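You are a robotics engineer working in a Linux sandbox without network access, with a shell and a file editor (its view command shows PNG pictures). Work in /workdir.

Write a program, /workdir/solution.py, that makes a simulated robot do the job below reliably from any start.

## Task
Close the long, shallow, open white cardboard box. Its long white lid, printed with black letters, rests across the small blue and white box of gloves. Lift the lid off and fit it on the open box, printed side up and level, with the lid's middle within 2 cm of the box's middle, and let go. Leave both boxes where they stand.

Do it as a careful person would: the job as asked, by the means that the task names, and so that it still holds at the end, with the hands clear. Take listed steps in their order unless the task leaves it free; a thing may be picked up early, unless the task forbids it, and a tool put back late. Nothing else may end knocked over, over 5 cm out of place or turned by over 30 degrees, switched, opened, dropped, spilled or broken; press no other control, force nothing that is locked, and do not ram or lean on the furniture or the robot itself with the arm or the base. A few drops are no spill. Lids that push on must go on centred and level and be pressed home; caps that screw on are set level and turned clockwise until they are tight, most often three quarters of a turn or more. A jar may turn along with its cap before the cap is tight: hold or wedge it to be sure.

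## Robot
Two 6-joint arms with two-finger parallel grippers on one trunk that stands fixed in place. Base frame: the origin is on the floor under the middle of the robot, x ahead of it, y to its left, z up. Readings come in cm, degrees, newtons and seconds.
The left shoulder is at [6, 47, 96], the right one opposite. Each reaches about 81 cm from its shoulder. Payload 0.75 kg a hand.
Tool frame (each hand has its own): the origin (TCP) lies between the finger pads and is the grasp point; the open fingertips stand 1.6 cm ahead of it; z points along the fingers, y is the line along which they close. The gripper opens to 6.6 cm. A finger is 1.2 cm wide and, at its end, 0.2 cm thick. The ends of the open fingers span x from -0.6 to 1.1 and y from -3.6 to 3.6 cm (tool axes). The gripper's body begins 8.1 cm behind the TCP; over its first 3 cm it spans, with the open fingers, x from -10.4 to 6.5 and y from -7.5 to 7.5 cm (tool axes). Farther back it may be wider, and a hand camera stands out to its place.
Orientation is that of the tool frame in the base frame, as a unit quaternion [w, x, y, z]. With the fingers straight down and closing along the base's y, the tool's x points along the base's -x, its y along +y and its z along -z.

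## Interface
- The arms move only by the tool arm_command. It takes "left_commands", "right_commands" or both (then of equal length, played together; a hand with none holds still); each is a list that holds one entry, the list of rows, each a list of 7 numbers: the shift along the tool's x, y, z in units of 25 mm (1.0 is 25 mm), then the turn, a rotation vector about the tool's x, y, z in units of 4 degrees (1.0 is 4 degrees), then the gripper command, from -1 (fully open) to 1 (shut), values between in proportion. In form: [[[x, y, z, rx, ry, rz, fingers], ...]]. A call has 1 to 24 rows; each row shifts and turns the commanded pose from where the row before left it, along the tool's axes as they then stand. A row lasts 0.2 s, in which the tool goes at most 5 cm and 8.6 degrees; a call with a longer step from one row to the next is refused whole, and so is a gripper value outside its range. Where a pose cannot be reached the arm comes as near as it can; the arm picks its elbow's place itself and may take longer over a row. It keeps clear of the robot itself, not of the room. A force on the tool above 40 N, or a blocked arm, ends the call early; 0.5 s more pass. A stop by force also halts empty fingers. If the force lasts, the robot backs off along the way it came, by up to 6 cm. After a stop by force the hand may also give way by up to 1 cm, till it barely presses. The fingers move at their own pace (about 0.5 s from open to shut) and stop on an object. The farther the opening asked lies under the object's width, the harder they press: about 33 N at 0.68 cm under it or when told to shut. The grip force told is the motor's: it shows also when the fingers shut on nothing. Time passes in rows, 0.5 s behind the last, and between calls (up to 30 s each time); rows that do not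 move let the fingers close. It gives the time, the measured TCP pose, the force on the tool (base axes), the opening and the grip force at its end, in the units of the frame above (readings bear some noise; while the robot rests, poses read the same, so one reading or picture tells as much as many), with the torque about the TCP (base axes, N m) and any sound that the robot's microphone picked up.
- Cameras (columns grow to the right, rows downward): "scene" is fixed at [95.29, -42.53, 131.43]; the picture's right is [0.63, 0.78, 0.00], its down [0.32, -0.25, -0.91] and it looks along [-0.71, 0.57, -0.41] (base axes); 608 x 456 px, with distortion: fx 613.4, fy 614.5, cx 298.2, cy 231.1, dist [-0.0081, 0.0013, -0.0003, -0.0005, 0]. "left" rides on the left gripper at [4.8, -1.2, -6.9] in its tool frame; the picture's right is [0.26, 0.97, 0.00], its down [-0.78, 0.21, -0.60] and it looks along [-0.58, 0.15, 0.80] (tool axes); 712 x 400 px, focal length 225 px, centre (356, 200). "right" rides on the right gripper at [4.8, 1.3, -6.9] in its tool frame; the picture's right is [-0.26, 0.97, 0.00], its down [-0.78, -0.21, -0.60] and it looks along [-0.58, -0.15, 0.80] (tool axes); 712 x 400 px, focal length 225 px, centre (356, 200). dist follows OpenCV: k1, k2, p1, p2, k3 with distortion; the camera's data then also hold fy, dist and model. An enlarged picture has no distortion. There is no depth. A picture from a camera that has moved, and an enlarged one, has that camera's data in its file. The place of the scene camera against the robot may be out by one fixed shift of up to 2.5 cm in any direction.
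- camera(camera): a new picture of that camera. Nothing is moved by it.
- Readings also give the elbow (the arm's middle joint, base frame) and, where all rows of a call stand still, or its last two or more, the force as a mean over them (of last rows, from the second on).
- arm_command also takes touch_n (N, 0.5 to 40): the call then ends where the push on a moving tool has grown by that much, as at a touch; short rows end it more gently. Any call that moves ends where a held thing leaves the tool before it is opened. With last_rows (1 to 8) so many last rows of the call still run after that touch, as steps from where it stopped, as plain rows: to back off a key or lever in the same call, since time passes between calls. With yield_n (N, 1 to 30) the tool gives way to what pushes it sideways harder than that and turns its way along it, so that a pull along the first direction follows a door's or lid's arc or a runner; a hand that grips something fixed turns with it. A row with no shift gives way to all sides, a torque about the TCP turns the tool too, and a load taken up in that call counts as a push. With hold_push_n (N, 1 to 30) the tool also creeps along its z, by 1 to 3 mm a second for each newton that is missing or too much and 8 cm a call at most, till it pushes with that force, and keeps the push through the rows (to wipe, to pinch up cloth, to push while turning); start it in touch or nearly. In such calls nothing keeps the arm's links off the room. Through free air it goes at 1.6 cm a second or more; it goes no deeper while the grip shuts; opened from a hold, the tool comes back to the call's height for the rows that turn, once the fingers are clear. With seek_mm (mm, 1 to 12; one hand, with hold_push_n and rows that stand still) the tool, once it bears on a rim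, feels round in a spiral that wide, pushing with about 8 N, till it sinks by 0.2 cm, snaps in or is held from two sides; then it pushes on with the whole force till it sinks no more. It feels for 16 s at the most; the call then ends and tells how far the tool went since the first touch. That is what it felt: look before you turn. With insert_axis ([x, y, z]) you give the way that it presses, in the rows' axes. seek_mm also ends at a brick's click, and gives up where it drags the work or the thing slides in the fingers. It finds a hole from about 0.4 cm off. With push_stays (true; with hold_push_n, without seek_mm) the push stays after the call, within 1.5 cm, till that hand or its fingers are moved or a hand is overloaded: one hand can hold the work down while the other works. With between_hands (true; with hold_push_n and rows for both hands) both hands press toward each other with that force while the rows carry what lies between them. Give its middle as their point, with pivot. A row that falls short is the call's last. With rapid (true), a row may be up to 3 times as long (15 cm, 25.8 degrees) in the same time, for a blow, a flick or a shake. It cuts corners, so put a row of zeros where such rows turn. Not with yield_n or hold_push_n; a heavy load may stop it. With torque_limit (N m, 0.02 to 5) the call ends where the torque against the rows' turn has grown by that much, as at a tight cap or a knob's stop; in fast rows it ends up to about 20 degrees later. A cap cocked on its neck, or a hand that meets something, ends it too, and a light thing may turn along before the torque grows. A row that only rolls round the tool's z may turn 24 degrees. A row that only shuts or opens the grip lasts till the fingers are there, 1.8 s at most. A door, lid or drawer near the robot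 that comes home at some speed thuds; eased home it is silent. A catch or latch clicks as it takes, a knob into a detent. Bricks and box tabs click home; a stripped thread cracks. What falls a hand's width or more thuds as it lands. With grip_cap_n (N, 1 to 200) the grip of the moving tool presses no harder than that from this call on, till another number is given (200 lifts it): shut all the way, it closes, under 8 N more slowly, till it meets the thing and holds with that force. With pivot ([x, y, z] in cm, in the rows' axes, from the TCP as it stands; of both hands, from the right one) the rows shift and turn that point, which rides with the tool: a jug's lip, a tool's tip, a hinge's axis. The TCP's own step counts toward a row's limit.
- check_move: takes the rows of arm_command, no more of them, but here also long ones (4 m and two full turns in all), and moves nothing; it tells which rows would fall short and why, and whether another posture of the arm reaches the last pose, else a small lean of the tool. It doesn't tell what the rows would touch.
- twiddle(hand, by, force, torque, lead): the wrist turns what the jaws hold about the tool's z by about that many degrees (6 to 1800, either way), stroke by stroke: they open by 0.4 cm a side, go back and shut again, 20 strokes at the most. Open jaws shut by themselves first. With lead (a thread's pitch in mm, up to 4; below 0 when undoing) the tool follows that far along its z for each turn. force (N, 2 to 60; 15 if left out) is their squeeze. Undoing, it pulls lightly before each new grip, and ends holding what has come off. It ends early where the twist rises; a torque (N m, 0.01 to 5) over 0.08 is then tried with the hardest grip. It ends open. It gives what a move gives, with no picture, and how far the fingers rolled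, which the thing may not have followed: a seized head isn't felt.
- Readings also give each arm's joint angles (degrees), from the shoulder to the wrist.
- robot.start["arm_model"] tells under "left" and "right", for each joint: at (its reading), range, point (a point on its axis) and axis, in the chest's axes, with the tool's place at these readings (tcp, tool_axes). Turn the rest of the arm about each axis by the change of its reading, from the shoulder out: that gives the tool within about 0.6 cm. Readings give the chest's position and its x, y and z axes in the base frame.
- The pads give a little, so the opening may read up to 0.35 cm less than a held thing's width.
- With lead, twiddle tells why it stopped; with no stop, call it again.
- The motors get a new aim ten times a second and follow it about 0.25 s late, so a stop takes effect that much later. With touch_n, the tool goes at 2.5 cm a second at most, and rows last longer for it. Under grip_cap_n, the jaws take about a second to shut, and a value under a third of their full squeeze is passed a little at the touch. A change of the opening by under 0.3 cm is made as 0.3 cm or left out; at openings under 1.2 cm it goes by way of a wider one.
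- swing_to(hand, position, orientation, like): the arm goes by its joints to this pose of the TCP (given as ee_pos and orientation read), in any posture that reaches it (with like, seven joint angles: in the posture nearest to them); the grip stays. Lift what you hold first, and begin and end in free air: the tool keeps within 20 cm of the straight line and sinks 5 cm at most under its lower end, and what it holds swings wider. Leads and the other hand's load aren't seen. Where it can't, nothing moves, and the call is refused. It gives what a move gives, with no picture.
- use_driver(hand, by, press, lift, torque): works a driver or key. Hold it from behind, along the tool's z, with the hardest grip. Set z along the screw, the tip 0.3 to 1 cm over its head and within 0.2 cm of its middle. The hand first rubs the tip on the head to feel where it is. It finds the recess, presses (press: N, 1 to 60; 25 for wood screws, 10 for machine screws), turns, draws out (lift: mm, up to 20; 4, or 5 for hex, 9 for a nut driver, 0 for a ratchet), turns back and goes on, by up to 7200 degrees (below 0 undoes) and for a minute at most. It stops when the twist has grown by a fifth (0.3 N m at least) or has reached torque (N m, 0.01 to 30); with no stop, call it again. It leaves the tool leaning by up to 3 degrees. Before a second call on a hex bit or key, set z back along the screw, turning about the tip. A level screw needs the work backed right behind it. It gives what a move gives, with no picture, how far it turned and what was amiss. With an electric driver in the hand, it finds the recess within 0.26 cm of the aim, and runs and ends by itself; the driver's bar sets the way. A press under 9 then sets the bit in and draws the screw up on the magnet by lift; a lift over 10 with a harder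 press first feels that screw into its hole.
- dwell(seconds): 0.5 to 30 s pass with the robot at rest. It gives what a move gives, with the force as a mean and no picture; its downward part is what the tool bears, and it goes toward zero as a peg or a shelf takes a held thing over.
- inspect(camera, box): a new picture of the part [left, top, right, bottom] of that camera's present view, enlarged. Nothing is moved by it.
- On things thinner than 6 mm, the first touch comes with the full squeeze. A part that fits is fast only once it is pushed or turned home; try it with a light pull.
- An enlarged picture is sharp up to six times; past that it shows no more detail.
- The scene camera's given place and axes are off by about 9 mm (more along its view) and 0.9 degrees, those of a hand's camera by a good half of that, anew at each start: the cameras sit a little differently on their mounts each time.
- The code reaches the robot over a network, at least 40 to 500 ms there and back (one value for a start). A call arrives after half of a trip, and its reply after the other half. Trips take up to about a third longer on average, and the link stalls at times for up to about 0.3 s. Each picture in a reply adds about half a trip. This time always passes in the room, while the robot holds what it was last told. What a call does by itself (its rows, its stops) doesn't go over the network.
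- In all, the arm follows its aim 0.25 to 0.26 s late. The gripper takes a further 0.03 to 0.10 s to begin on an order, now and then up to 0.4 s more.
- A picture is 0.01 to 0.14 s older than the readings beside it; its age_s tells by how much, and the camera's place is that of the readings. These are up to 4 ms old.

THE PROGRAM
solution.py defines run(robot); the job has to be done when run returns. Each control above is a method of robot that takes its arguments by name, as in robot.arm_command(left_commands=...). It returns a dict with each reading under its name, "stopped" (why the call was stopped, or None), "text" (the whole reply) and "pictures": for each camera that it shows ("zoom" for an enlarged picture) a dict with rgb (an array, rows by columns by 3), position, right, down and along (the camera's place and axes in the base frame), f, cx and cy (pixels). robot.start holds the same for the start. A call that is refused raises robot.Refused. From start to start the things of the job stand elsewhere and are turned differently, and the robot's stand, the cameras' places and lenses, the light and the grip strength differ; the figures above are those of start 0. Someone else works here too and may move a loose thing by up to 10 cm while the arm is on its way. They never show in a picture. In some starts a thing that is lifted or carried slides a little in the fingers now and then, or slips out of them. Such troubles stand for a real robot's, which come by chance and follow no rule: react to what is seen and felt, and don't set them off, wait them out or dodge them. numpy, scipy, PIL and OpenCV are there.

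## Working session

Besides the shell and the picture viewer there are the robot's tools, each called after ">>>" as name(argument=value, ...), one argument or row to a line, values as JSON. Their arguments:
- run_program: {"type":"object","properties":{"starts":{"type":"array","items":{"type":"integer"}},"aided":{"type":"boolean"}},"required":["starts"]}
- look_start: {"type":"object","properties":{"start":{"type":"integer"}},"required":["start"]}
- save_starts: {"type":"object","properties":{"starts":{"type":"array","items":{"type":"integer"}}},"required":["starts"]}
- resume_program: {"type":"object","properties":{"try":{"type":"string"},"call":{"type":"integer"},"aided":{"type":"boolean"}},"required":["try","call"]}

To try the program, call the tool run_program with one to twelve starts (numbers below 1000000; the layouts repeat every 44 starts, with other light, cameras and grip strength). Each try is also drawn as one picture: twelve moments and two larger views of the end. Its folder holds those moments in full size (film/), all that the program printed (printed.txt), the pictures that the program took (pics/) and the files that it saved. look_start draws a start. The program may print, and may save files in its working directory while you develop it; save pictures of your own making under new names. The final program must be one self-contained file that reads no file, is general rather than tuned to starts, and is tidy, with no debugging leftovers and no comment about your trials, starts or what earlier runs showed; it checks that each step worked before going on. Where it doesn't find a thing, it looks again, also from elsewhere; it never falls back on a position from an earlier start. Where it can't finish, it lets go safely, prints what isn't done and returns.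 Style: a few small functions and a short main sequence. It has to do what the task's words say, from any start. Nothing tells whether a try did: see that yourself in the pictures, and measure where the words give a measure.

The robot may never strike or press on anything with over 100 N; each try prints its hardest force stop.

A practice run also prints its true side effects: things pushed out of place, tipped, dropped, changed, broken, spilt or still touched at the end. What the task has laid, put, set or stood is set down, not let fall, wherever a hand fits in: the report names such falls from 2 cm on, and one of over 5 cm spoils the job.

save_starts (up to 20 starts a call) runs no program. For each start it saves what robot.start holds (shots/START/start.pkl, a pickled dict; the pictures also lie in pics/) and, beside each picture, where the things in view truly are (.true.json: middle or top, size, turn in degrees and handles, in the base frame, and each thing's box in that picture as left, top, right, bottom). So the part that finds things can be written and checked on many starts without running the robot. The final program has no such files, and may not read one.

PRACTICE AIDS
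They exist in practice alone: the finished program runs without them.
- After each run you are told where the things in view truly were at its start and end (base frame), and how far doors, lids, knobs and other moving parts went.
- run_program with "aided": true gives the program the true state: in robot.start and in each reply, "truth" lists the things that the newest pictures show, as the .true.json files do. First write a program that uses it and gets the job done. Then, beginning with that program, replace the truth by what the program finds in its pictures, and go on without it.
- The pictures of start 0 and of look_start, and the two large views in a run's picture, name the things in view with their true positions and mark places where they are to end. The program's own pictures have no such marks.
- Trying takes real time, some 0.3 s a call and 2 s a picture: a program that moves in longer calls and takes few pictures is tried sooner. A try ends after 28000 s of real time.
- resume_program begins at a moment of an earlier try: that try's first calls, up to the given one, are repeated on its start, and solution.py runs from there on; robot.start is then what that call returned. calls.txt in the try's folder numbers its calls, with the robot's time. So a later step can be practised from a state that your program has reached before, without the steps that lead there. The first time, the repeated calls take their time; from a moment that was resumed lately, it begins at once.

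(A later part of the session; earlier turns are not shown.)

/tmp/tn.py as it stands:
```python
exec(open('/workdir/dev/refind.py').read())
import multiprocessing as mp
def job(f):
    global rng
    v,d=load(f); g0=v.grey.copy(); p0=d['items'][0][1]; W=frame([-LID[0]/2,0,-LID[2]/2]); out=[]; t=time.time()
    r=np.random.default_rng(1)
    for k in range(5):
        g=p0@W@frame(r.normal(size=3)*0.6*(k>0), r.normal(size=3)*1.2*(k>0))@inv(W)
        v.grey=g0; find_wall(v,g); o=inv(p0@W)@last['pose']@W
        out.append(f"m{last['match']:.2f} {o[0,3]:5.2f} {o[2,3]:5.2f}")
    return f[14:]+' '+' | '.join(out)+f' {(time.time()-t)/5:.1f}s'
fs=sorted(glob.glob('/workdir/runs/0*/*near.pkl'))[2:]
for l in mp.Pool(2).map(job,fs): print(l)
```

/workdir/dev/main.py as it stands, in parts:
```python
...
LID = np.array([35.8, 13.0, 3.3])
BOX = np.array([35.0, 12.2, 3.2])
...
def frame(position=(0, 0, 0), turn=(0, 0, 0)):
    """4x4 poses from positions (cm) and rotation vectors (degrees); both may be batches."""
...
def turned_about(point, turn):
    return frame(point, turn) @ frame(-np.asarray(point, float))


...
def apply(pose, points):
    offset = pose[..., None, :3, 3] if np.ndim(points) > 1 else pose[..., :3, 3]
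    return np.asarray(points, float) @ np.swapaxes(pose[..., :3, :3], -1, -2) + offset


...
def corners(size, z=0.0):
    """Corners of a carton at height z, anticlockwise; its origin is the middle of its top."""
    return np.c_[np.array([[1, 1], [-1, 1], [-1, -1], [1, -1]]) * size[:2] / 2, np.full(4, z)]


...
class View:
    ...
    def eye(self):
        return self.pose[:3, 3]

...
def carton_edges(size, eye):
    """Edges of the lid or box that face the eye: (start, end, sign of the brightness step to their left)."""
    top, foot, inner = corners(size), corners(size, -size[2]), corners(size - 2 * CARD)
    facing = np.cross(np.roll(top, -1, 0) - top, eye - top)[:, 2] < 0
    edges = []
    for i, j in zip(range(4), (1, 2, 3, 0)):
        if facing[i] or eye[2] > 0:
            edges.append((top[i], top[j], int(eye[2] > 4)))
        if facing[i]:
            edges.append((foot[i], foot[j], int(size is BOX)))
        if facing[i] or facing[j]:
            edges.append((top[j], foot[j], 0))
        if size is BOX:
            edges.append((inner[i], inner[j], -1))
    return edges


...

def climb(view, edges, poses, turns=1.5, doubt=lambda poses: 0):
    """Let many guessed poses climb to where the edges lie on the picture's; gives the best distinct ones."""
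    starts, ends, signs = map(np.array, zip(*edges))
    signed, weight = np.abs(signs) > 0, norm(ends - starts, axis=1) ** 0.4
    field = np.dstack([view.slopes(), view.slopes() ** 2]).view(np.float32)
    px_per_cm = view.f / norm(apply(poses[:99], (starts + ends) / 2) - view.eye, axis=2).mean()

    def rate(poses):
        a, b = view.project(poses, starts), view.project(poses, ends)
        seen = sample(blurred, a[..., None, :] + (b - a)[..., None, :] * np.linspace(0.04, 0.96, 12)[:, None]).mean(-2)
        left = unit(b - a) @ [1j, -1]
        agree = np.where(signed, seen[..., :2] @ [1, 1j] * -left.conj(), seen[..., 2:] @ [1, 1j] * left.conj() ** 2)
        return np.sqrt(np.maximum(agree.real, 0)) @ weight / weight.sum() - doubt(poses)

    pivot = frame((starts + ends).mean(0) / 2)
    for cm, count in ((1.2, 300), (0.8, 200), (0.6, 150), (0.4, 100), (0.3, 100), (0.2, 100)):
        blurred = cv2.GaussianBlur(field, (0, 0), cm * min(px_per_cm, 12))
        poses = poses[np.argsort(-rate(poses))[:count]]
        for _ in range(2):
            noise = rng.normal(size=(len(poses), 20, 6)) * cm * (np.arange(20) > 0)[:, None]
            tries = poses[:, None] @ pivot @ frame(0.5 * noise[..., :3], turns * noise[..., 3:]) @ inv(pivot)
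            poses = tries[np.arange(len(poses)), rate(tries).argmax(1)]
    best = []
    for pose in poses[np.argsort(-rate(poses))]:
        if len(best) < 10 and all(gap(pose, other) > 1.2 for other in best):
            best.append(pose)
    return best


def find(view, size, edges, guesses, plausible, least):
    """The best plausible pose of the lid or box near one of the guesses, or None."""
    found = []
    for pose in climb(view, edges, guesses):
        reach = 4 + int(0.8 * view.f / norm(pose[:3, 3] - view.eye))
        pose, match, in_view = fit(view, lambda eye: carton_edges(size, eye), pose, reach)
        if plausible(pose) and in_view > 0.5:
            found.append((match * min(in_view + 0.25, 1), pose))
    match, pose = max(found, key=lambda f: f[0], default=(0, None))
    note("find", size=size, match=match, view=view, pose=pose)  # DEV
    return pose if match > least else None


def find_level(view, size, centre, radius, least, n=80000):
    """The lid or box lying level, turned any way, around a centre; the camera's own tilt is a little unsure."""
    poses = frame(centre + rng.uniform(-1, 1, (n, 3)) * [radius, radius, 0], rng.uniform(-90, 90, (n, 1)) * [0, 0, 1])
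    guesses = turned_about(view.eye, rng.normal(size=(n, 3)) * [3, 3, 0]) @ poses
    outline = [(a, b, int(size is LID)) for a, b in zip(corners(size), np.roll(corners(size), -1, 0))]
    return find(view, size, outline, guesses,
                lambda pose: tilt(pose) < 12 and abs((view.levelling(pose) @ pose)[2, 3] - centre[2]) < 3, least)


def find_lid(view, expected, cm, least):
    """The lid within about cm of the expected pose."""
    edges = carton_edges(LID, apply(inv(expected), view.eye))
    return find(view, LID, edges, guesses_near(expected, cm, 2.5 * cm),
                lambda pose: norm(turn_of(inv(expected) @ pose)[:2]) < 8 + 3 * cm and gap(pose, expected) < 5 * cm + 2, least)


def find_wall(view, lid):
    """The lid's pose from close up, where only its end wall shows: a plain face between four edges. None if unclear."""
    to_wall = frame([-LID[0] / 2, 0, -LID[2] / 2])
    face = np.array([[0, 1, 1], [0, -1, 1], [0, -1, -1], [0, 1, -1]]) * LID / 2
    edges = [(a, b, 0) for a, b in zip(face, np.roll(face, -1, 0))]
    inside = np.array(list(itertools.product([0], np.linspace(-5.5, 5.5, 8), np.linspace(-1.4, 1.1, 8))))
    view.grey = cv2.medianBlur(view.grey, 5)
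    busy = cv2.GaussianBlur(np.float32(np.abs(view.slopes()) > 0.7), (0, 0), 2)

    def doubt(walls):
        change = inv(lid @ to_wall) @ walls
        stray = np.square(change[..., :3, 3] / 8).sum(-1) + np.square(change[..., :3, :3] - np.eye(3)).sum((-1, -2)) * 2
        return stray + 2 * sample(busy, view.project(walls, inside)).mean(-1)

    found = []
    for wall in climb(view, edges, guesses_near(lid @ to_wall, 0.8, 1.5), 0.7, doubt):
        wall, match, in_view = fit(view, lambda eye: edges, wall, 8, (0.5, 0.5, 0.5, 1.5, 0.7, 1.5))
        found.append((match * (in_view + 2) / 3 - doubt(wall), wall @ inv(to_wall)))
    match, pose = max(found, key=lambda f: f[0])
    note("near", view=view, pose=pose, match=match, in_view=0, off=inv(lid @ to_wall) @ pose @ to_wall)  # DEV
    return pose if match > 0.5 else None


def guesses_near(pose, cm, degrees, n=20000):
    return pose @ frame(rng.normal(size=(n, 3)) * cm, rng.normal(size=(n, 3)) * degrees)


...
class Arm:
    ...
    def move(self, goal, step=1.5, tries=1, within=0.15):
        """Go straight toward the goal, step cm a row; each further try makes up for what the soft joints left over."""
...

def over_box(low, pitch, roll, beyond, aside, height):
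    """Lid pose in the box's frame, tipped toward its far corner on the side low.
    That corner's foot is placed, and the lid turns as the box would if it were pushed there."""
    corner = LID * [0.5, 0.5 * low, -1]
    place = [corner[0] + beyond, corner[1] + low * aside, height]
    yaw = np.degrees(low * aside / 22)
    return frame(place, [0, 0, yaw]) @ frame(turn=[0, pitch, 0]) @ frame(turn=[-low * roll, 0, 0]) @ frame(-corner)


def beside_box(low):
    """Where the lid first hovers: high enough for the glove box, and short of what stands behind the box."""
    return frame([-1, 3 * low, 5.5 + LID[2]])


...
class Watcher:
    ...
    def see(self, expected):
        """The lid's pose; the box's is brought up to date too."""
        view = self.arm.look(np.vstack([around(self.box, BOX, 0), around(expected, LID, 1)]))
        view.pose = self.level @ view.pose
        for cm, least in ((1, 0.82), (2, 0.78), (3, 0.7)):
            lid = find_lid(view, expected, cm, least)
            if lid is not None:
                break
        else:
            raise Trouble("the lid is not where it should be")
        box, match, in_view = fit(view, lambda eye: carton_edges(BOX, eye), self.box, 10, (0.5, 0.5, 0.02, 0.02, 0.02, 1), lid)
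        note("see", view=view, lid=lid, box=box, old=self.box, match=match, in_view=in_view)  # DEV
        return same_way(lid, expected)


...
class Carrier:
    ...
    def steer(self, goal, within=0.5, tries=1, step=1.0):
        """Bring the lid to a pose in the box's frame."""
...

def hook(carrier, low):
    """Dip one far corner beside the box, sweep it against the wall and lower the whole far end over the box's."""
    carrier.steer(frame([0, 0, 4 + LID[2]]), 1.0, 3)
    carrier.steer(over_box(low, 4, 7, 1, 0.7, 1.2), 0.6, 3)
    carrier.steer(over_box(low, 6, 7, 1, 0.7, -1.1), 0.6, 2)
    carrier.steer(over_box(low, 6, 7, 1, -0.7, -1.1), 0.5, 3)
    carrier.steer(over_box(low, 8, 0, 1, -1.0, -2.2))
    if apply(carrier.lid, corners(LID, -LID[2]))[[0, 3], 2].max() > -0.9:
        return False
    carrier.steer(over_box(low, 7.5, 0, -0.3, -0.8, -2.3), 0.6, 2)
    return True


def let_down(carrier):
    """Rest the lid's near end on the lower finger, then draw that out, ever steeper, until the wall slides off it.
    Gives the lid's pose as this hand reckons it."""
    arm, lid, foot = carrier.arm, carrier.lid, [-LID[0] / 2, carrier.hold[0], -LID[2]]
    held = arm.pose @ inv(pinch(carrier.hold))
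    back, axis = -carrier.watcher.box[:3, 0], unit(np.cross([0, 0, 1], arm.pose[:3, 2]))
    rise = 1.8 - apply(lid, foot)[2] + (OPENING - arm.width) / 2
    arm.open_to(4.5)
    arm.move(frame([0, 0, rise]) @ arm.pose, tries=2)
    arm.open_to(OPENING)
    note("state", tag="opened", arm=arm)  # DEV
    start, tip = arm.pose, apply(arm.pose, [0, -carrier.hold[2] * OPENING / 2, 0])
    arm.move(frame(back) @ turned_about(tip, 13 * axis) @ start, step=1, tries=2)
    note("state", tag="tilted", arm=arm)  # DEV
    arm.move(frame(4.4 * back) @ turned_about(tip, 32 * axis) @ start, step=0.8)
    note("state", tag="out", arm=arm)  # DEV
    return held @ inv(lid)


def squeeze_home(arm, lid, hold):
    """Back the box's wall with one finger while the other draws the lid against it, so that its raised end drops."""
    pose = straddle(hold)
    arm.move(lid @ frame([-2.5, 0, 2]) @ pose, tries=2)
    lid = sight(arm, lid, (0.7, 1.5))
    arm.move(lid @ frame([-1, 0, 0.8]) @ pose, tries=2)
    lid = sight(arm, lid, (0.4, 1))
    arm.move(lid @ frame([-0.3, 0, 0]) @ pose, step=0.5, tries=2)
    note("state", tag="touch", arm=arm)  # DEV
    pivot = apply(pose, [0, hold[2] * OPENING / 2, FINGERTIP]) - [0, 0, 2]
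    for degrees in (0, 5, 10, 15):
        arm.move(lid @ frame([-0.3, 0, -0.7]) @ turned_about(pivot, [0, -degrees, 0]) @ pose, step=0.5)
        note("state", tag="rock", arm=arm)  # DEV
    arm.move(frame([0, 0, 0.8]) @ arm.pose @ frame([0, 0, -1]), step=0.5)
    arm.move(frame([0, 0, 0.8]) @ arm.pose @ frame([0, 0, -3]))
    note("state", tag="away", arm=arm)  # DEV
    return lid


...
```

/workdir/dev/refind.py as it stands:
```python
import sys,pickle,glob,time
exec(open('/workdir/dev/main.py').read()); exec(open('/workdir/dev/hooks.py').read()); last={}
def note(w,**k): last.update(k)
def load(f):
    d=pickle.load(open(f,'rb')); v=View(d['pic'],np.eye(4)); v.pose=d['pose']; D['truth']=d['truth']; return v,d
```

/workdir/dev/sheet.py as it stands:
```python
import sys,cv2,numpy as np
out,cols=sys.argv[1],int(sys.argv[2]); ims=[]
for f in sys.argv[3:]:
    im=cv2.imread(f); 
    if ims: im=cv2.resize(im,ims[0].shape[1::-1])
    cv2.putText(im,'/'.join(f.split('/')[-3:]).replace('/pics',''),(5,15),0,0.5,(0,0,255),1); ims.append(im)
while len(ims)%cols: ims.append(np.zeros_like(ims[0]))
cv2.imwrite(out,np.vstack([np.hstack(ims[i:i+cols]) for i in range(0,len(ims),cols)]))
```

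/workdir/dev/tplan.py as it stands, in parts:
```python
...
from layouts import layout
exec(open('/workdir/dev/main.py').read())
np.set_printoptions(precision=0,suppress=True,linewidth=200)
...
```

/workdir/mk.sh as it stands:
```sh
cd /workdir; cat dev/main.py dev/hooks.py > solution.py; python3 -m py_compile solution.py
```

```bash
cd /workdir; cat > dev/ed.py <<'E'
s=open('/workdir/dev/main.py').read()
def rep(a,b):
    global s
    assert s.count(a)>=1,a
    s=s.replace(a,b)
def block(a,b,new):
    global s
    i=s.index(a); j=s.index(b,i); s=s[:i]+new+s[j:]
def done():
    open('/workdir/dev/main.py','w').write(s)
    import os; os.system('sh /workdir/mk.sh')
E
python3 - <<'E'
exec(open('/workdir/dev/ed.py').read())
rep("int(eye[2] > 4)","int(eye[2] > 4 and (size is BOX or not facing[i]))")
rep("def climb(view, edges, poses, turns=1.5, doubt=lambda poses: 0):","def climb(view, edges, poses, blur, turns=1.5, doubt=lambda poses: 0):")
rep("cm * min(px_per_cm, 12)","blur * cm * min(px_per_cm, 12)")
block('def find(view','    found = []','''def find(view, size, candidates, plausible, least):
    """Fit the lid or box from each candidate pose; gives the best plausible one, or None."""
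''')
rep("for pose in climb(view, edges, guesses):","for pose in candidates:")
rep("find(view, size, outline, guesses,","find(view, size, climb(view, outline, guesses, 1),")
rep("find(view, LID, edges, guesses_near(expected, cm, 2.5 * cm),","find(view, LID, [expected] + climb(view, edges, guesses_near(expected, cm, 2.5 * cm), 0.5),")
rep("0.8, 1.5), 0.7, doubt)","0.8, 1.5), 0.7, 0.7, doubt)")
block('def over_box(','def beside_box(','''def over_box(low, pitch, roll, beyond, aside, height):
    """Lid pose in the box's frame, tipped toward its far corner on the side low, with that corner's foot placed.
    The near end keeps a little to that side, away from whatever stands behind the box."""
    corner = LID * [0.5, 0.5 * low, -1]
    place = [corner[0] + beyond, corner[1] + low * aside, height]
    yaw = np.degrees(low * (aside - 0.4) / LID[0])
    return frame(place, [0, 0, yaw]) @ frame(turn=[0, pitch, 0]) @ frame(turn=[-low * roll, 0, 0]) @ frame(-corner)


''')
rep("return frame([-1, 3 * low, 5.5 + LID[2]])","return frame([-1, 3.5 * low, 6 + LID[2]], [0, -1.5, 0])")
block('def hook(','def let_down(','''def hook(carrier, low):
    """Dip one far corner of the lid beside the box's, draw it snug against that and lower the whole far end."""
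    carrier.steer(over_box(low, 1, 7, 0.5, 1, 3.6), 1.0, 3)
    carrier.steer(over_box(low, 4, 7, 1, 0.8, 1.0), 0.6, 3)
    carrier.steer(over_box(low, 6, 7, 1, 0.8, -1.2), 0.6, 2)
    carrier.steer(over_box(low, 6, 7, -0.3, -0.5, -1.2), 0.5, 2)
    carrier.steer(over_box(low, 7.5, 0, -0.4, -0.8, -2.3))
    return apply(carrier.lid, corners(LID, -LID[2]))[[0, 3], 2].max() < -0.9


''')
rep('''    arm.move(frame(back) @ turned_about(tip, 13 * axis) @ start, step=1, tries=2)
''','''    arm.move(frame(0.3 * back) @ turned_about(tip, 33 * axis) @ start, step=1.5, tries=2)
''')
rep("frame(4.4 * back) @ turned_about(tip, 32 * axis)","frame(3.5 * back) @ turned_about(tip, 37 * axis)")
rep("((1, 0.82), (2, 0.78), (3, 0.7))","((1, 0.85), (1.5, 0.82), (2.5, 0.8), (1, 0.75))")
rep("for degrees in (0, 5, 10, 15):","for degrees in (0, 4, 8, 12):")
done()
E
OMP_NUM_THREADS=1 python3 /tmp/tn.py | cut -c1-130 | head -19
```

```text
008_start1/d11_near.pkl m0.78  0.17 -0.05 | m0.78  0.10 -0.03 | m0.77 -0.04  0.01 | m0.78  0.15 -0.04 | m0.69  0.18 -0.05 0.4s
008_start1/d12_near.pkl m0.82  0.06 -0.03 | m0.80  0.05 -0.02 | m0.81  0.11 -0.04 | m0.81  0.09 -0.04 | m0.77  0.11 -0.04 0.4s
009_start1/d12_near.pkl m0.62  1.04 -0.10 | m0.61  1.17 -0.12 | m0.61  1.25 -0.14 | m0.60  1.33 -0.15 | m0.66 -0.12  0.02 0.4s
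009_start1/d13_near.pkl m0.82  0.08 -0.03 | m0.82  0.07 -0.03 | m0.82  0.09 -0.03 | m0.82  0.11 -0.03 | m0.74 -0.03 -0.00 0.4s
010_start0/d08_near.pkl m0.80 -0.11 -0.00 | m0.79 -0.11 -0.00 | m0.80 -0.12 -0.01 | m0.78 -0.12  0.00 | m0.74 -0.11 -0.00 0.4s
010_start0/d09_near.pkl m0.79  0.04  0.17 | m0.78  0.04  0.18 | m0.78  0.04  0.18 | m0.78  0.03  0.18 | m0.72  0.04  0.18 0.4s
010_start1/d08_near.pkl m0.74 -0.11 -0.01 | m0.74 -0.11 -0.01 | m0.73 -0.14 -0.01 | m0.72 -0.09 -0.01 | m0.66 -0.11 -0.01 0.4s
010_start1/d09_near.pkl m0.81  0.03 -0.00 | m0.81  0.03 -0.00 | m0.81  0.00 -0.00 | m0.80  0.02 -0.00 | m0.74  0.03 -0.00 0.4s
010_start13/d08_near.pkl m0.77  0.04 -0.01 | m0.76  0.06 -0.01 | m0.75  0.07 -0.01 | m0.74  0.04 -0.01 | m0.70  0.04 -0.01 0.4s
010_start13/d09_near.pkl m0.83  0.04 -0.01 | m0.83  0.06 -0.01 | m0.83  0.06 -0.01 | m0.83  0.06 -0.01 | m0.76  0.07 -0.01 0.4s
017_start0/d08_near.pkl m0.72 -0.23  0.05 | m0.71 -0.25  0.04 | m0.71 -0.25  0.04 | m0.73 -0.23  0.05 | m0.68 -0.24  0.04 0.4s
017_start0/d09_near.pkl m0.66 -0.33  0.15 | m0.65 -0.38  0.15 | m0.66 -0.36  0.15 | m0.67 -0.34  0.15 | m0.61 -0.34  0.15 0.4s
017_start0/d23_near.pkl m0.57 -0.06  0.06 | m0.55  0.70 -0.47 | m0.55  0.67 -0.44 | m0.53  0.14 -0.13 | m0.52 -0.00  0.00 0.4s
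017_start1/d08_near.pkl m0.72  1.04  0.23 | m0.71  1.05  0.23 | m0.68  0.97  0.25 | m0.71  0.95  0.25 | m0.58 -2.09  1.10 0.4s
017_start1/d09_near.pkl m0.73  1.42  0.28 | m0.72  1.42  0.28 | m0.69  1.43  0.28 | m0.70  1.42  0.28 | m0.45 -0.32  0.14 0.5s
017_start13/d08_near.pkl m0.85 -0.19  0.02 | m0.84 -0.18  0.02 | m0.85 -0.19  0.02 | m0.84 -0.18  0.02 | m0.79 -0.21  0.02 0.4s
017_start13/d09_near.pkl m0.77  0.00  0.00 | m0.76 -0.01 -0.00 | m0.77  0.00  0.00 | m0.77  0.00  0.00 | m0.72 -0.00  0.00 0.4s
017_start13/d15_near.pkl m0.81 -0.04 -0.01 | m0.81 -0.08 -0.00 | m0.81 -0.04 -0.01 | m0.82 -0.07 -0.00 | m0.76 -0.06 -0.00 0.4s
017_start13/d16_near.pkl m0.82  0.01 -0.00 | m0.87 -0.53  0.09 | m0.83  0.01 -0.01 | m0.84 -0.03  0.02 | m0.79 -0.03  0.02 0.4s
```

>>> run_program(
  starts=[0,1,2,3,4,5],
  aided=true,
)

```text
start 0: the program ran to its end; ended at 82 s after 78 calls; force stops 0; side effects: none; picture: runs/019_start0/film.png
truly, at the start (base frame, cm): chart paper box lid middle [54.0, -5.1, 98.2], turned 0.0 degrees; chart paper box middle [44.8, 19.5, 91.6], turned -170.0 degrees; box of nitrile gloves middle [54.0, -5.1, 93.3], turned -90.0 degrees; steel bath lid middle [56.5, 56.0, 120.7], turned -90.0 degrees
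truly, at the end (base frame, cm): chart paper box lid middle [42.1, 19.0, 91.9], turned 6.0 degrees; chart paper box middle [42.0, 19.0, 91.6], turned -174.0 degrees; box of nitrile gloves middle [54.0, -5.1, 93.3], turned -90.0 degrees
truly, parts that move: centrifuge lid turns from 0 (shut) to 100 (open) degrees: -0 at the start, -0 to -0 on the way, -0 at the end; centrifuge speed knob turns from 0 (shut) to 270 (open) degrees: 0 at the start, 0 to 0 on the way, 0 at the end

start 1: the program ran to its end; ended at 92 s after 84 calls; force stops 0; side effects: none; picture: runs/019_start1/film.png
truly, at the start (base frame, cm): chart paper box lid middle [49.0, -12.0, 98.2], turned 0.0 degrees; chart paper box middle [45.3, 19.5, 91.6], turned 13.0 degrees; centrifuge power button middle [53.7, -61.4, 92.6], slid to -0.0 (shut 0.0, open 0.2); centrifuge lid middle [67.9, -53.0, 107.6], turned to -0.0 degrees (shut 0.0, open 100.0); box of nitrile gloves middle [49.0, -12.0, 93.3], turned -90.0 degrees; centrifuge middle [68.2, -53.0, 98.0], turned -90.0 degrees; steel bath lid middle [51.5, 51.0, 120.7], turned -90.0 degrees
truly, at the end (base frame, cm): chart paper box lid middle [45.5, 19.0, 91.9], turned 12.0 degrees; chart paper box middle [45.4, 19.0, 91.6], turned 12.0 degrees; box of nitrile gloves middle [49.0, -12.0, 93.3], turned -90.0 degrees; steel bath lid middle [51.5, 51.0, 120.7], turned -90.0 degrees
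truly, parts that move: centrifuge power button slides from 0 (shut) to 2 (open) mm: -0 at the start, -0 to -0 on the way, -0 at the end; centrifuge lid turns from 0 (shut) to 100 (open) degrees: -0 at the start, -0 to -0 on the way, -0 at the end

start 2: the program ran to its end; ended at 123 s after 105 calls; force stops 0; side effects: none; picture: runs/019_start2/film.png
truly, at the start (base frame, cm): chart paper box lid middle [54.0, -9.0, 98.2], turned 0.0 degrees; chart paper box middle [65.2, 16.2, 91.6], turned -5.0 degrees; box of nitrile gloves middle [54.0, -9.0, 93.3], turned -90.0 degrees; centrifuge speed knob middle [58.1, -36.0, 93.2], turned to 0.0 degrees (shut 0.0, open 270.0)
truly, at the end (base frame, cm): chart paper box lid middle [66.4, 16.1, 93.3], turned -3.0 degrees; chart paper box middle [64.4, 16.2, 91.6], turned -3.0 degrees; box of nitrile gloves middle [54.0, -9.0, 93.3], turned -90.0 degrees; centrifuge lid middle [72.9, -33.0, 107.6], turned to -0.0 degrees (shut 0.0, open 100.0); centrifuge middle [73.2, -33.0, 98.0], turned -90.0 degrees
truly, parts that move: centrifuge speed knob turns from 0 (shut) to 270 (open) degrees: 0 at the start, 0 to 0 on the way, 0 at the end; centrifuge lid turns from 0 (shut) to 100 (open) degrees: -0 at the start, -0 to -0 on the way, -0 at the end; centrifuge power button slides from 0 (shut) to 2 (open) mm: -0 at the start, -0 to -0 on the way, -0 at the end
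Not done: the lid is not where it was

start 3: the program ran to its end; ended at 110 s after 106 calls; force stops 0; side effects: shelf cover lid is still touched; picture: runs/019_start3/film.png
truly, at the start (base frame, cm): chart paper box lid middle [44.3, -13.0, 98.2], turned 0.0 degrees; chart paper box middle [52.2, 20.0, 91.6], turned 28.0 degrees; box of nitrile gloves middle [44.3, -13.0, 93.3], turned -90.0 degrees; centrifuge lid middle [67.9, -48.0, 107.6], turned to -0.0 degrees (shut 0.0, open 100.0); centrifuge middle [68.2, -48.0, 98.0], turned -90.0 degrees
truly, at the end (base frame, cm): chart paper box lid middle [51.9, 19.9, 96.3], turned 30.0 degrees; chart paper box middle [47.4, 19.1, 91.6], turned 35.0 degrees; box of nitrile gloves middle [44.3, -13.0, 93.3], turned -90.0 degrees; warming bath return hose middle [62.3, 43.0, 128.3]; steel bath lid middle [51.5, 56.0, 120.7], turned -90.0 degrees
truly, parts that move: centrifuge lid turns from 0 (shut) to 100 (open) degrees: -0 at the start, -0 to -0 on the way, -0 at the end
Not done: the lid's far end would not go over the box

start 4: the program ran to its end; ended at 125 s after 104 calls; force stops 0; side effects: shelf cover lid is still touched; picture: runs/019_start4/film.png
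truly, at the start (base frame, cm): chart paper box lid middle [44.0, -7.9, 98.2], turned 0.0 degrees; chart paper box middle [39.0, 19.4, 91.6], turned -22.0 degrees; centrifuge power button middle [48.7, -61.4, 92.6], slid to -0.0 (shut 0.0, open 0.2); centrifuge lid middle [62.9, -53.0, 107.6], turned to -0.0 degrees (shut 0.0, open 100.0); centrifuge middle [63.2, -53.0, 98.0], turned -90.0 degrees; box of nitrile gloves middle [44.0, -7.9, 93.3], turned -90.0 degrees; steel bath lid middle [46.5, 51.0, 120.7], turned -90.0 degrees; warming bath return hose middle [57.3, 38.0, 128.3]
truly, at the end (base frame, cm): chart paper box lid middle [40.1, 19.3, 93.3], turned -22.0 degrees; chart paper box middle [38.5, 20.0, 91.6], turned -22.0 degrees; box of nitrile gloves middle [44.0, -7.9, 93.3], turned -90.0 degrees; steel bath lid middle [46.5, 51.0, 120.7], turned -90.0 degrees
truly, parts that move: centrifuge power button slides from 0 (shut) to 2 (open) mm: -0 at the start, -0 to -0 on the way, -0 at the end; centrifuge lid turns from 0 (shut) to 100 (open) degrees: -0 at the start, -0 to -0 on the way, -0 at the end; centrifuge speed knob turns from 0 (shut) to 270 (open) degrees: 0 at the start, 0 to 0 on the way, 0 at the end
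Not done: the lid is not where it was

start 5: the program ran to its end; ended at 42 s after 35 calls; force stops 0; side effects: none; picture: runs/019_start5/film.png
truly, at the start (base frame, cm): chart paper box lid middle [41.0, -18.0, 98.2], turned 0.0 degrees; chart paper box middle [40.1, 21.8, 91.6], turned 179.0 degrees; centrifuge lid middle [62.9, -53.0, 107.6], turned to -0.0 degrees (shut 0.0, open 100.0); centrifuge middle [63.2, -53.0, 98.0], turned -90.0 degrees; steel bath lid middle [46.5, 51.0, 120.7], turned -90.0 degrees; box of nitrile gloves middle [41.0, -18.0, 93.3], turned -90.0 degrees
truly, at the end (base frame, cm): chart paper box lid middle [41.5, -18.0, 98.2], turned 0.0 degrees; chart paper box middle [40.1, 21.8, 91.6], turned 179.0 degrees; box of nitrile gloves middle [41.0, -18.0, 93.3], turned -90.0 degrees; centrifuge lid middle [62.9, -53.0, 107.6], turned to -0.0 degrees (shut 0.0, open 100.0); centrifuge speed knob middle [48.0, -56.0, 93.2], turned to 0.0 degrees (shut 0.0, open 270.0); centrifuge middle [63.2, -53.0, 98.0], turned -90.0 degrees
truly, parts that move: centrifuge lid turns from 0 (shut) to 100 (open) degrees: -0 at the start, -0 to -0 on the way, -0 at the end; centrifuge speed knob turns from 0 (shut) to 270 (open) degrees: 0 at the start, 0 to 0 on the way, 0 at the end
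Not done: the fingers missed the lid
```

```bash
cd /workdir; cat > lg.sh <<'E'
# usage: sh lg.sh run from-pattern starts...
r=$1; p=$2; shift; shift
for s in "$@"; do echo == $s; grep '^plan' runs/${r}_start$s/log.txt | cut -c1-32; sed -n "/$p/,\$p" runs/${r}_start$s/log.txt | grep -v 'see box\|find lid m0.[89]\|find lid m1' | sed 's/  */ /g; s/steer //; s/\[ /[/g; s/ \]/]/g' | cut -c1-200; done
E
for s in 0 1 2 3 4; do echo == $s; grep '^plan' runs/019_start$s/log.txt | cut -c1-32; sed -n '/steer/,$p' runs/019_start$s/log.txt | grep -v 'see box\|find lid m0.[89]\|find lid m1' | sed 's/  */ /g; s/steer //; s/\[ /[/g; s/ \]/]/g' | tail -n +5 | cut -c1-200; done; cat runs/019_start5/log.txt
```

```text
== 0
plan left ((0, -15, -1), 0) [53.
 far [1.17 -0.65 -0.76] near [1.42 -0.36 3.4] -0.5 6.7 6.6 gap 0.46 w 3.15 bite 3.0 L[46.4 19.1 96.2] y10 t9 z[91.7 100.6] B[44.8 19.5] y-170
 far [-0.3 0.44 -0.46] near [-0.09 -0.48 3.31] 1.5 6.1 6.7 gap 0.11 w 3.14 bite 3.0 L[44.8 19.3 96.3] y12 t9 z[92.0 100.6] B[44.6 19.6] y-169
 far [-0.78 0.24 -2.59] near [-0.43 -0.43 2.35] 1.1 7.9 0.0 gap 0.68 w 3.14 bite 3.1 L[44.4 19.4 94.7] y11 t8 z[90.6 98.9] B[44.1 19.3] y-168
opened 58.5 [27.93 18.54 97.59] s13 w 6.59 0.0 L[44.4 19.4 94.3] y11 t8 z[90.2 98.4] B[44.1 19.3] y-169
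tilted 62.1 [29.22 18.24 96.74] s47 w 6.59 0.0 L[44.8 19.6 94.2] y11 t8 z[90.1 98.2] B[44.1 19.6] y-169
out 63.5 [26.49 17.86 96.59] s50 w 6.59 0.0 L[44.8 19.7 93.4] y10 t5 z[90.2 96.6] B[44.1 19.6] y-169
end [0.18 0.14 1.77] ypr 0.2 5.1 -0.0 L[44.8 19.7 93.4] y10 t5 z[90.2 96.6] B[44.1 19.6] y-169
touch 69.1 [28.11 17.55 94.41] s49 w 6.59 0.1 L[44.9 19.6 93.3] y10 t5 z[90.1 96.5] B[44.2 19.6] y-169
rock 70.1 [28.37 17.36 94.28] s48 w 6.59 0.2 L[45.1 19.5 93.3] y10 t5 z[90.1 96.5] B[44.4 19.4] y-169
rock 71.4 [28.36 17.27 94.02] s45 w 6.59 0.5 L[45.1 19.3 94.1] y10 t2 z[91.8 96.4] B[44.5 19.2] y-169
rock 72.9 [28.11 17.35 93.71] s40 w 6.61 0.0 L[44.8 19.2 95.1] y10 t3 z[92.5 97.6] B[44.3 19.1] y-170
rock 74.3 [27.95 17.4 93.45] s37 w 6.61 0.1 L[44.5 19.0 95.8] y10 t6 z[92.3 99.4] B[44.1 18.9] y-170
away 76.8 [24.52 18.5 94.02] s40 w 6.59 0.1 L[42.1 19.0 91.9] y6 t0 z[90.2 93.5] B[42.0 19.0] y-174
end [-2.78 -0.03 0.29] ypr -4.0 0.0 -0.0 L[42.1 19.0 91.9] y6 t0 z[90.2 93.5] B[42.0 19.0] y-174
== 1
plan left ((0, -30, -1), 0) [ 49
 far [1.14 -1.05 -0.56] near [1.37 -0.55 3.45] -0.8 6.4 6.9 gap 0.26 w 3.22 bite 2.4 L[46.8 18.8 96.3] y12 t9 z[91.9 100.7] B[45.3 19.5] y13
 far [-0.3 0.18 -0.92] near [-0.07 -0.26 3.11] 0.7 6.5 7.0 gap 0.61 w 3.22 bite 2.4 L[45.3 19.2 95.9] y14 t10 z[91.5 100.4] B[45.0 19.5] y13
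 far [-0.55 0.18 -0.47] near [-0.31 -0.57 3.62] 1.2 6.6 6.3 gap 0.41 w 3.22 bite 2.4 L[45.1 19.1 96.4] y14 t9 z[92.0 100.8] B[44.8 19.5] y14
 far [-0.62 0.17 -2.99] near [-0.25 -0.35 2.1] 0.8 8.2 0.9 gap 1.06 w 3.2 bite 2.4 L[45.1 19.3 94.4] y14 t8 z[90.2 98.7] B[44.7 19.2] y14
opened 66.6 [28.48 17.17 98.08] s14 w 6.6 0.0 L[44.9 19.4 94.3] y14 t8 z[90.2 98.5] B[44.6 19.2] y14
tilted 70.2 [29.71 16.86 96.98] s47 w 6.6 0.2 L[45.4 19.6 94.2] y13 t8 z[90.1 98.4] B[44.5 19.4] y13
out 71.5 [26.92 16.17 97.05] s51 w 6.6 0.0 L[45.4 19.6 93.4] y13 t5 z[90.1 96.6] B[44.5 19.4] y13
end [0.34 0.06 1.76] ypr -0.3 5.0 0.1 L[45.4 19.6 93.4] y13 t5 z[90.1 96.6] B[44.5 19.4] y13
touch 78.5 [29.02 16.31 94.77] s47 w 6.6 0.0 L[46.1 19.6 93.3] y13 t5 z[90.1 96.5] B[45.2 19.4] y13
rock 79.5 [29.16 16.16 94.68] s47 w 6.6 0.3 L[46.2 19.5 93.3] y13 t5 z[90.1 96.5] B[45.3 19.3] y13
rock 80.8 [29.05 16.12 94.46] s44 w 6.6 0.1 L[46.0 19.3 93.3] y13 t5 z[90.1 96.5] B[45.3 19.2] y13
rock 82.4 [28.82 16.13 94.17] s40 w 6.6 1.0 L[45.7 19.1 93.3] y13 t5 z[90.1 96.5] B[45.3 19.1] y13
rock 84.2 [28.43 16.17 93.33] s37 w 6.29 0.1 L[45.5 18.9 92.0] y12 t0 z[90.2 93.8] B[45.4 19.0] y12
away 86.8 [25.16 17.48 94.5] s40 w 6.6 0.1 L[45.5 19.0 91.9] y12 t0 z[90.2 93.5] B[45.4 19.0] y12
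end [0.12 -0.57 0.33] ypr -1.1 0.0 -0.1 L[45.5 19.0 91.9] y12 t0 z[90.2 93.5] B[45.4 19.0] y12
== 2
plan left ((0, -30, -1), -20) [ 
plan left ((-3, 0, 1), 0) [ 53.9
 far [1.19 -0.82 2.08] near [1.28 -0.52 4.54] -0.5 3.9 6.5 gap 0.36 w 3.09 bite 2.8 L[66.4 15.2 98.1] y-6 t8 z[94.6 101.7] B[65.2 16.2] y-5
 far [1.11 -0.96 -0.36] near [1.31 -0.49 3.36] -0.8 6.0 7.1 gap 0.14 w 3.09 bite 2.9 L[66.4 15.2 96.3] y-6 t9 z[92.1 100.5] B[65.2 16.2] y-5
 far [-0.51 0.63 -1.13] near [-0.26 -0.44 2.93] 1.7 6.5 7.2 gap 0.77 w 3.09 bite 2.9 L[64.9 16.1 95.7] y-4 t10 z[91.3 100.1] B[64.8 16.5] y-4
 far [-0.42 0.55 -1.04] near [-0.18 -0.39 2.95] 1.5 6.4 7.8 gap 0.73 w 3.09 bite 2.9 L[65.0 16.1 95.8] y-4 t10 z[91.4 100.2] B[64.8 16.5] y-4
 far [-0.57 0.61 -2.22] near [-0.26 -0.47 2.32] 1.8 7.3 -0.0 gap 0.21 w 3.09 bite 2.9 L[64.9 16.3 94.9] y-4 t7 z[91.0 98.7] B[64.6 16.4] y-4
opened 110.2 [47.23 13.4 98.84] s8 w 6.6 0.1 L[65.0 16.4 94.3] y-4 t8 z[90.2 98.4] B[64.6 16.4] y-4
tilted 114.0 [48.62 13.2 98.79] s41 w 6.6 0.0 L[64.9 16.2 94.6] y-3 t9 z[90.1 99.0] B[64.3 16.3] y-3
out 115.4 [46.11 13.35 97.36] s45 w 6.6 0.0 L[64.9 16.2 93.4] y-3 t5 z[90.2 96.6] B[64.3 16.3] y-3
end [-0.11 -0.09 1.82] ypr 2.1 5.2 0.0 L[64.9 16.2 93.4] y-3 t5 z[90.2 96.6] B[64.3 16.3] y-3
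31 find lid m0.73 sat0.00 [65.49 14.98 95.62] ypr -6.4 4.2 4.3
32 find lid m0.78 sat0.00 [67.65 13.36 100.32] ypr -2.3 3.0 4.2
33 find lid m0.30 sat0.00 [67.84 12.59 100.58] ypr -1.6 3.4 5.8
34 find lid m0.42 sat0.00 [69.89 11.16 102.47] ypr 1.3 4.0 4.5
== 3
plan right ((-3, 0, -1), 0) [ 44
 far [1.1 -0.73 -0.47] near [1.31 -0.45 3.32] -0.5 6.1 6.9 gap 0.16 w 3.17 bite 3.3 L[53.8 19.8 96.2] y28 t9 z[92.0 100.4] B[52.2 20.0] y28
 far [-0.36 0.43 -0.85] near [-0.15 -0.5 2.97] 1.5 6.1 6.8 gap 0.47 w 3.17 bite 3.3 L[52.2 19.6 95.8] y30 t9 z[91.7 100.0] B[50.8 19.8] y30
 far [-0.63 0.5 -0.09] near [-0.47 -0.32 3.16] 1.3 5.2 0.3 gap 2.28 w 3.23 bite 3.2 L[51.8 19.7 96.3] y30 t5 z[93.1 99.5] B[50.6 19.6] y30
 far [0.6 -0.8 4.2] near [0.61 -0.42 4.86] -0.6 1.1 7.0 gap 0.32 w 3.21 bite 3.3 L[53.1 19.5 99.3] y28 t7 z[96.7 102.0] B[50.6 19.6] y30
 far [1.15 -1.04 1.62] near [1.25 -0.5 4.26] -0.9 4.2 6.9 gap 0.27 w 3.21 bite 3.3 L[53.8 19.6 97.7] y27 t8 z[94.1 101.4] B[50.6 19.6] y30
 far [1.13 -0.83 -1.06] near [1.36 -0.5 3.05] -0.5 6.6 6.9 gap 0.67 w 3.21 bite 3.3 L[53.9 19.8 95.8] y28 t9 z[91.4 100.1] B[50.6 19.6] y30
 far [1.21 -0.97 -0.73] near [1.43 -0.53 3.21] -0.7 6.3 7.1 gap 0.36 w 3.21 bite 3.3 L[54.0 19.7 96.0] y28 t9 z[91.7 100.3] B[50.6 19.6] y30
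 far [-0.46 0.41 -0.98] near [-0.24 -0.52 2.92] 1.5 6.2 6.7 gap 0.61 w 3.21 bite 3.3 L[52.2 19.6 95.7] y30 t9 z[91.5 99.9] B[49.2 19.3] y32
 far [-0.63 0.8 -0.77] near [-0.4 -0.31 3.17] 1.8 6.3 6.9 gap 0.58 w 3.21 bite 3.3 L[51.9 19.8 96.0] y30 t9 z[91.7 100.2] B[49.2 19.2] y32
 far [-0.5 0.86 -0.33] near [-0.26 -0.33 3.59] 1.9 6.3 0.5 gap 2.03 w 3.19 bite 3.3 L[51.9 20.0 96.4] y30 t6 z[92.9 99.9] B[49.2 19.3] y32
 far [0.61 -0.71 4.43] near [0.62 -0.37 5.08] -0.5 1.0 7.4 gap 0.33 w 3.19 bite 3.3 L[53.1 19.6 99.6] y28 t7 z[96.9 102.2] B[49.2 19.3] y32
 far [1.09 -1.08 1.1] near [1.21 -0.54 3.99] -0.9 4.6 6.5 gap 0.77 w 3.19 bite 3.3 L[53.8 19.6 97.3] y27 t8 z[93.6 101.0] B[49.2 19.3] y32
 far [1.26 -0.93 1.95] near [1.35 -0.44 4.44] -0.8 4.0 7.1 gap 0.24 w 3.19 bite 3.4 L[53.8 19.8 98.0] y27 t8 z[94.4 101.5] B[49.2 19.3] y32
 far [1.09 -0.97 -0.91] near [1.32 -0.51 3.06] -0.7 6.4 6.7 gap 0.54 w 3.19 bite 3.3 L[53.9 19.7 95.8] y28 t9 z[91.6 100.1] B[49.2 19.3] y32
 far [-0.49 0.63 -1.2] near [-0.25 -0.33 2.77] 1.6 6.4 6.9 gap 0.83 w 3.19 bite 3.3 L[52.1 19.8 95.5] y30 t9 z[91.3 99.8] B[47.5 19.1] y34
 far [-0.64 0.75 -1.19] near [-0.38 -0.33 2.94] 1.7 6.6 6.6 gap 0.92 w 3.19 bite 3.3 L[51.9 19.8 95.6] y30 t9 z[91.3 99.9] B[47.4 19.1] y35
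 far [-0.56 0.78 -0.53] near [-0.31 -0.41 3.52] 1.9 6.5 0.6 gap 1.84 w 3.19 bite 3.3 L[51.9 19.9 96.3] y30 t6 z[92.7 99.8] B[47.4 19.1] y35
== 4
plan left ((0, -30, -1), -20) [4
plan left ((0, 15, 1), 0) [44.  
 far [1.19 -0.87 -0.37] near [1.39 -0.43 3.39] -0.7 6.0 6.6 gap 0.12 w 3.07 bite 0.2 L[40.1 18.0 96.4] y-23 t9 z[92.1 100.7] B[39.0 19.4] y-22
 far [-0.4 0.44 -0.38] near [-0.19 -0.49 3.35] 1.5 6.0 7.2 gap 0.08 w 3.07 bite 0.2 L[38.8 19.2 96.4] y-21 t9 z[92.0 100.7] B[38.8 19.7] y-22
 far [-0.58 0.59 -2.78] near [-0.22 -0.38 2.2] 1.6 8.0 0.3 gap 0.56 w 3.07 bite 0.2 L[38.9 19.6 94.6] y-21 t8 z[90.4 98.8] B[38.6 19.8] y-21
opened 113.0 [21.68 26.65 97.63] s5 w 6.58 0.1 L[38.9 19.7 94.4] y-21 t8 z[90.2 98.6] B[38.5 19.8] y-21
tilted 116.8 [23.06 26.71 96.84] s39 w 6.58 0.2 L[39.0 19.9 94.2] y-22 t8 z[90.2 98.2] B[38.5 20.0] y-22
out 118.3 [20.48 27.24 97.29] s42 w 6.58 0.1 L[38.9 19.8 93.4] y-22 t5 z[90.2 96.6] B[38.5 20.0] y-22
end [-0.1 0.32 1.79] ypr 0.7 4.8 0.2 L[38.9 19.8 93.4] y-22 t5 z[90.2 96.6] B[38.5 20.0] y-22
32 find lid m0.55 sat0.00 [39.96 19.26 96.52] ypr -21.0 6.5 -2.4
33 find lid m0.74 sat0.00 [44.28 19.59 99.2] ypr -13.3 3.8 3.7
L[41.0 -18.0 98.2] y0 t0 z[96.6 99.9] B[40.1 21.8] y179
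1 find box m0.82 sat0.00 [40.62 19.89 89.92] ypr 0.9 -3.4 -3.6
2 find box m0.70 sat0.00 [40.61 19.82 90.01] ypr 0.8 -3.5 -3.7
3 find lid m0.88 sat0.00 [ 41.27 -20.08  98.32] ypr 1.4 -2.1 -4.2
4 find lid m0.88 sat0.00 [ 41.28 -20.03  98.35] ypr 1.4 -2.2 -4.2
plan left ((0, -60, -1), -35) [ 39.97 -17.59  99.01] ypr 1.3 -0.0 -0.0 [38.23 22.24 92.41] ypr 0.7 -0.0 -0.0
5 fingers m0.63 [ 0.72  0.45 -0.6 ] ypr 0.1 -0.1 -0.2
6 find lid m0.93 sat0.00 [ 40.29 -19.14 100.11] ypr -0.2 0.1 -2.0
7 find lid m0.93 sat0.00 [ 39.62 -18.9   98.89] ypr -1.4 1.4 -0.4
8 near m0.78 v0.00 off [ 0.36  0.56 -0.5 ] ypr -0.6 -0.5 1.2
9 near m0.80 v0.00 off [ 0.09 -0.18  0.08] ypr 1.6 -0.6 0.3
10 near m0.71 v0.00 off [-0.34 -0.11  0.06] ypr 3.3 0.1 0.0
11 near m0.68 v0.00 off [ 0.   -0.4   0.03] ypr 0.3 1.4 -0.3
pinched 42.3 [ 21.89 -18.4   97.43] s6 w 0.0 21.4 L[41.5 -18.0 98.2] y0 t0 z[96.6 99.9] B[40.1 21.8] y179
```

```bash
cd /workdir; python3 dev/sheet.py /tmp/a.png 2 runs/019_start2/d31_lid.jpg runs/019_start2/d32_lid.jpg runs/019_start4/d32_lid.jpg runs/019_start4/d33_lid.jpg runs/019_start5/d05_fing.jpg runs/019_start5/d11_near.jpg; for s in 0 1 2 3 4; do grep 'see box' runs/019_start$s/log.txt | head -8 | sed 's/see box//; s/  */ /g'; echo; done
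```

```text
14 m0.00 v0.00 [0. 0. 0.] ypr 0.0 0.0 -0.0
15 m0.00 v0.00 [0. 0. 0.] ypr 0.0 0.0 -0.0
16 m0.72 v0.24 [ 0.1 0.02 -0. ] ypr 0.1 0.0 0.0
17 m0.87 v0.17 [ 0.1 0.01 -0. ] ypr 0.1 -0.0 0.0
18 m0.99 v0.11 [ 0.1 0.01 -0. ] ypr 0.1 0.0 -0.0
19 m0.99 v0.16 [-0.13 0.2 -0. ] ypr 0.8 -0.0 0.0
20 m0.83 v0.11 [ 0.62 -0.07 -0. ] ypr 1.4 -0.0 -0.0
21 m0.00 v0.04 [-0.06 0.2 0. ] ypr 0.2 -0.0 0.0

14 m0.00 v0.00 [0. 0. 0.] ypr 0.0 0.0 0.0
15 m0.00 v0.00 [0. 0. 0.] ypr 0.0 0.0 0.0
16 m0.69 v0.37 [ 0.16 0.03 -0. ] ypr 0.2 0.0 0.0
17 m0.84 v0.21 [ 0.15 0.04 -0. ] ypr 0.1 0.0 0.0
18 m0.98 v0.07 [ 0.15 0.04 -0. ] ypr 0.0 -0.0 0.0
19 m0.98 v0.13 [-0.15 0.16 0. ] ypr 0.1 -0.0 0.0
20 m0.98 v0.15 [-0.42 0.17 0. ] ypr 0.4 -0.0 -0.0
21 m0.99 v0.11 [-0.51 -0.14 0. ] ypr 0.8 -0.0 -0.0

21 m0.97 v0.16 [0.05 0.05 0. ] ypr 0.1 -0.0 0.0
22 m0.00 v0.00 [ 0. 0. -0.] ypr 0.0 0.0 -0.0
23 m0.70 v0.43 [ 0.02 0.02 -0.01] ypr 0.2 -0.0 0.0
24 m0.78 v0.35 [ 0.03 0.03 -0. ] ypr 0.2 -0.0 0.0
25 m0.79 v0.33 [ 0.02 0.03 -0. ] ypr 0.2 -0.0 0.0
26 m0.90 v0.18 [ 0.04 0.04 -0. ] ypr 0.1 -0.0 -0.0
27 m0.98 v0.16 [-0.43 0.37 0. ] ypr 0.9 -0.0 0.0
28 m0.98 v0.16 [-0.43 0.35 0. ] ypr 0.9 -0.0 -0.0

16 m0.71 v0.34 [ 0.03 0.03 -0. ] ypr -0.1 -0.0 -0.0
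17 m0.75 v0.33 [-0.05 0.04 -0.01] ypr -0.1 0.0 -0.0
18 m0.65 v0.17 [-0.02 0.09 -0. ] ypr 0.1 -0.0 -0.0
19 m0.74 v0.18 [-0.01 0.09 -0. ] ypr -0.0 0.0 0.0
20 m0.65 v0.21 [ 0.01 0.1 -0. ] ypr 0.0 0.0 0.0
21 m0.41 v0.11 [-0.11 -0.02 -0. ] ypr -0.4 -0.0 -0.0
22 m0.54 v0.13 [ 0.54 0.61 -0. ] ypr 1.9 0.0 0.0
23 m0.39 v0.12 [-0.09 0.09 -0. ] ypr 0.2 -0.0 -0.0

23 m0.00 v0.04 [-0. 0. 0.] ypr -0.0 0.0 0.0
24 m0.00 v0.00 [-0. 0. 0.] ypr -0.0 0.0 0.0
25 m0.62 v0.35 [ 0.21 -0.04 -0. ] ypr -0.0 -0.0 0.0
26 m0.70 v0.17 [ 0.1 0.13 -0. ] ypr 0.4 -0.0 0.0
27 m0.91 v0.12 [0.07 0.09 0. ] ypr 0.1 -0.0 -0.0
28 m0.96 v0.11 [-0.19 0.26 -0. ] ypr 0.9 -0.0 0.0
29 m0.98 v0.12 [-0.47 0.28 0. ] ypr 1.3 -0.0 -0.0
30 m0.00 v0.06 [-0.55 0.43 0. ] ypr 0.4 0.0 -0.0
```

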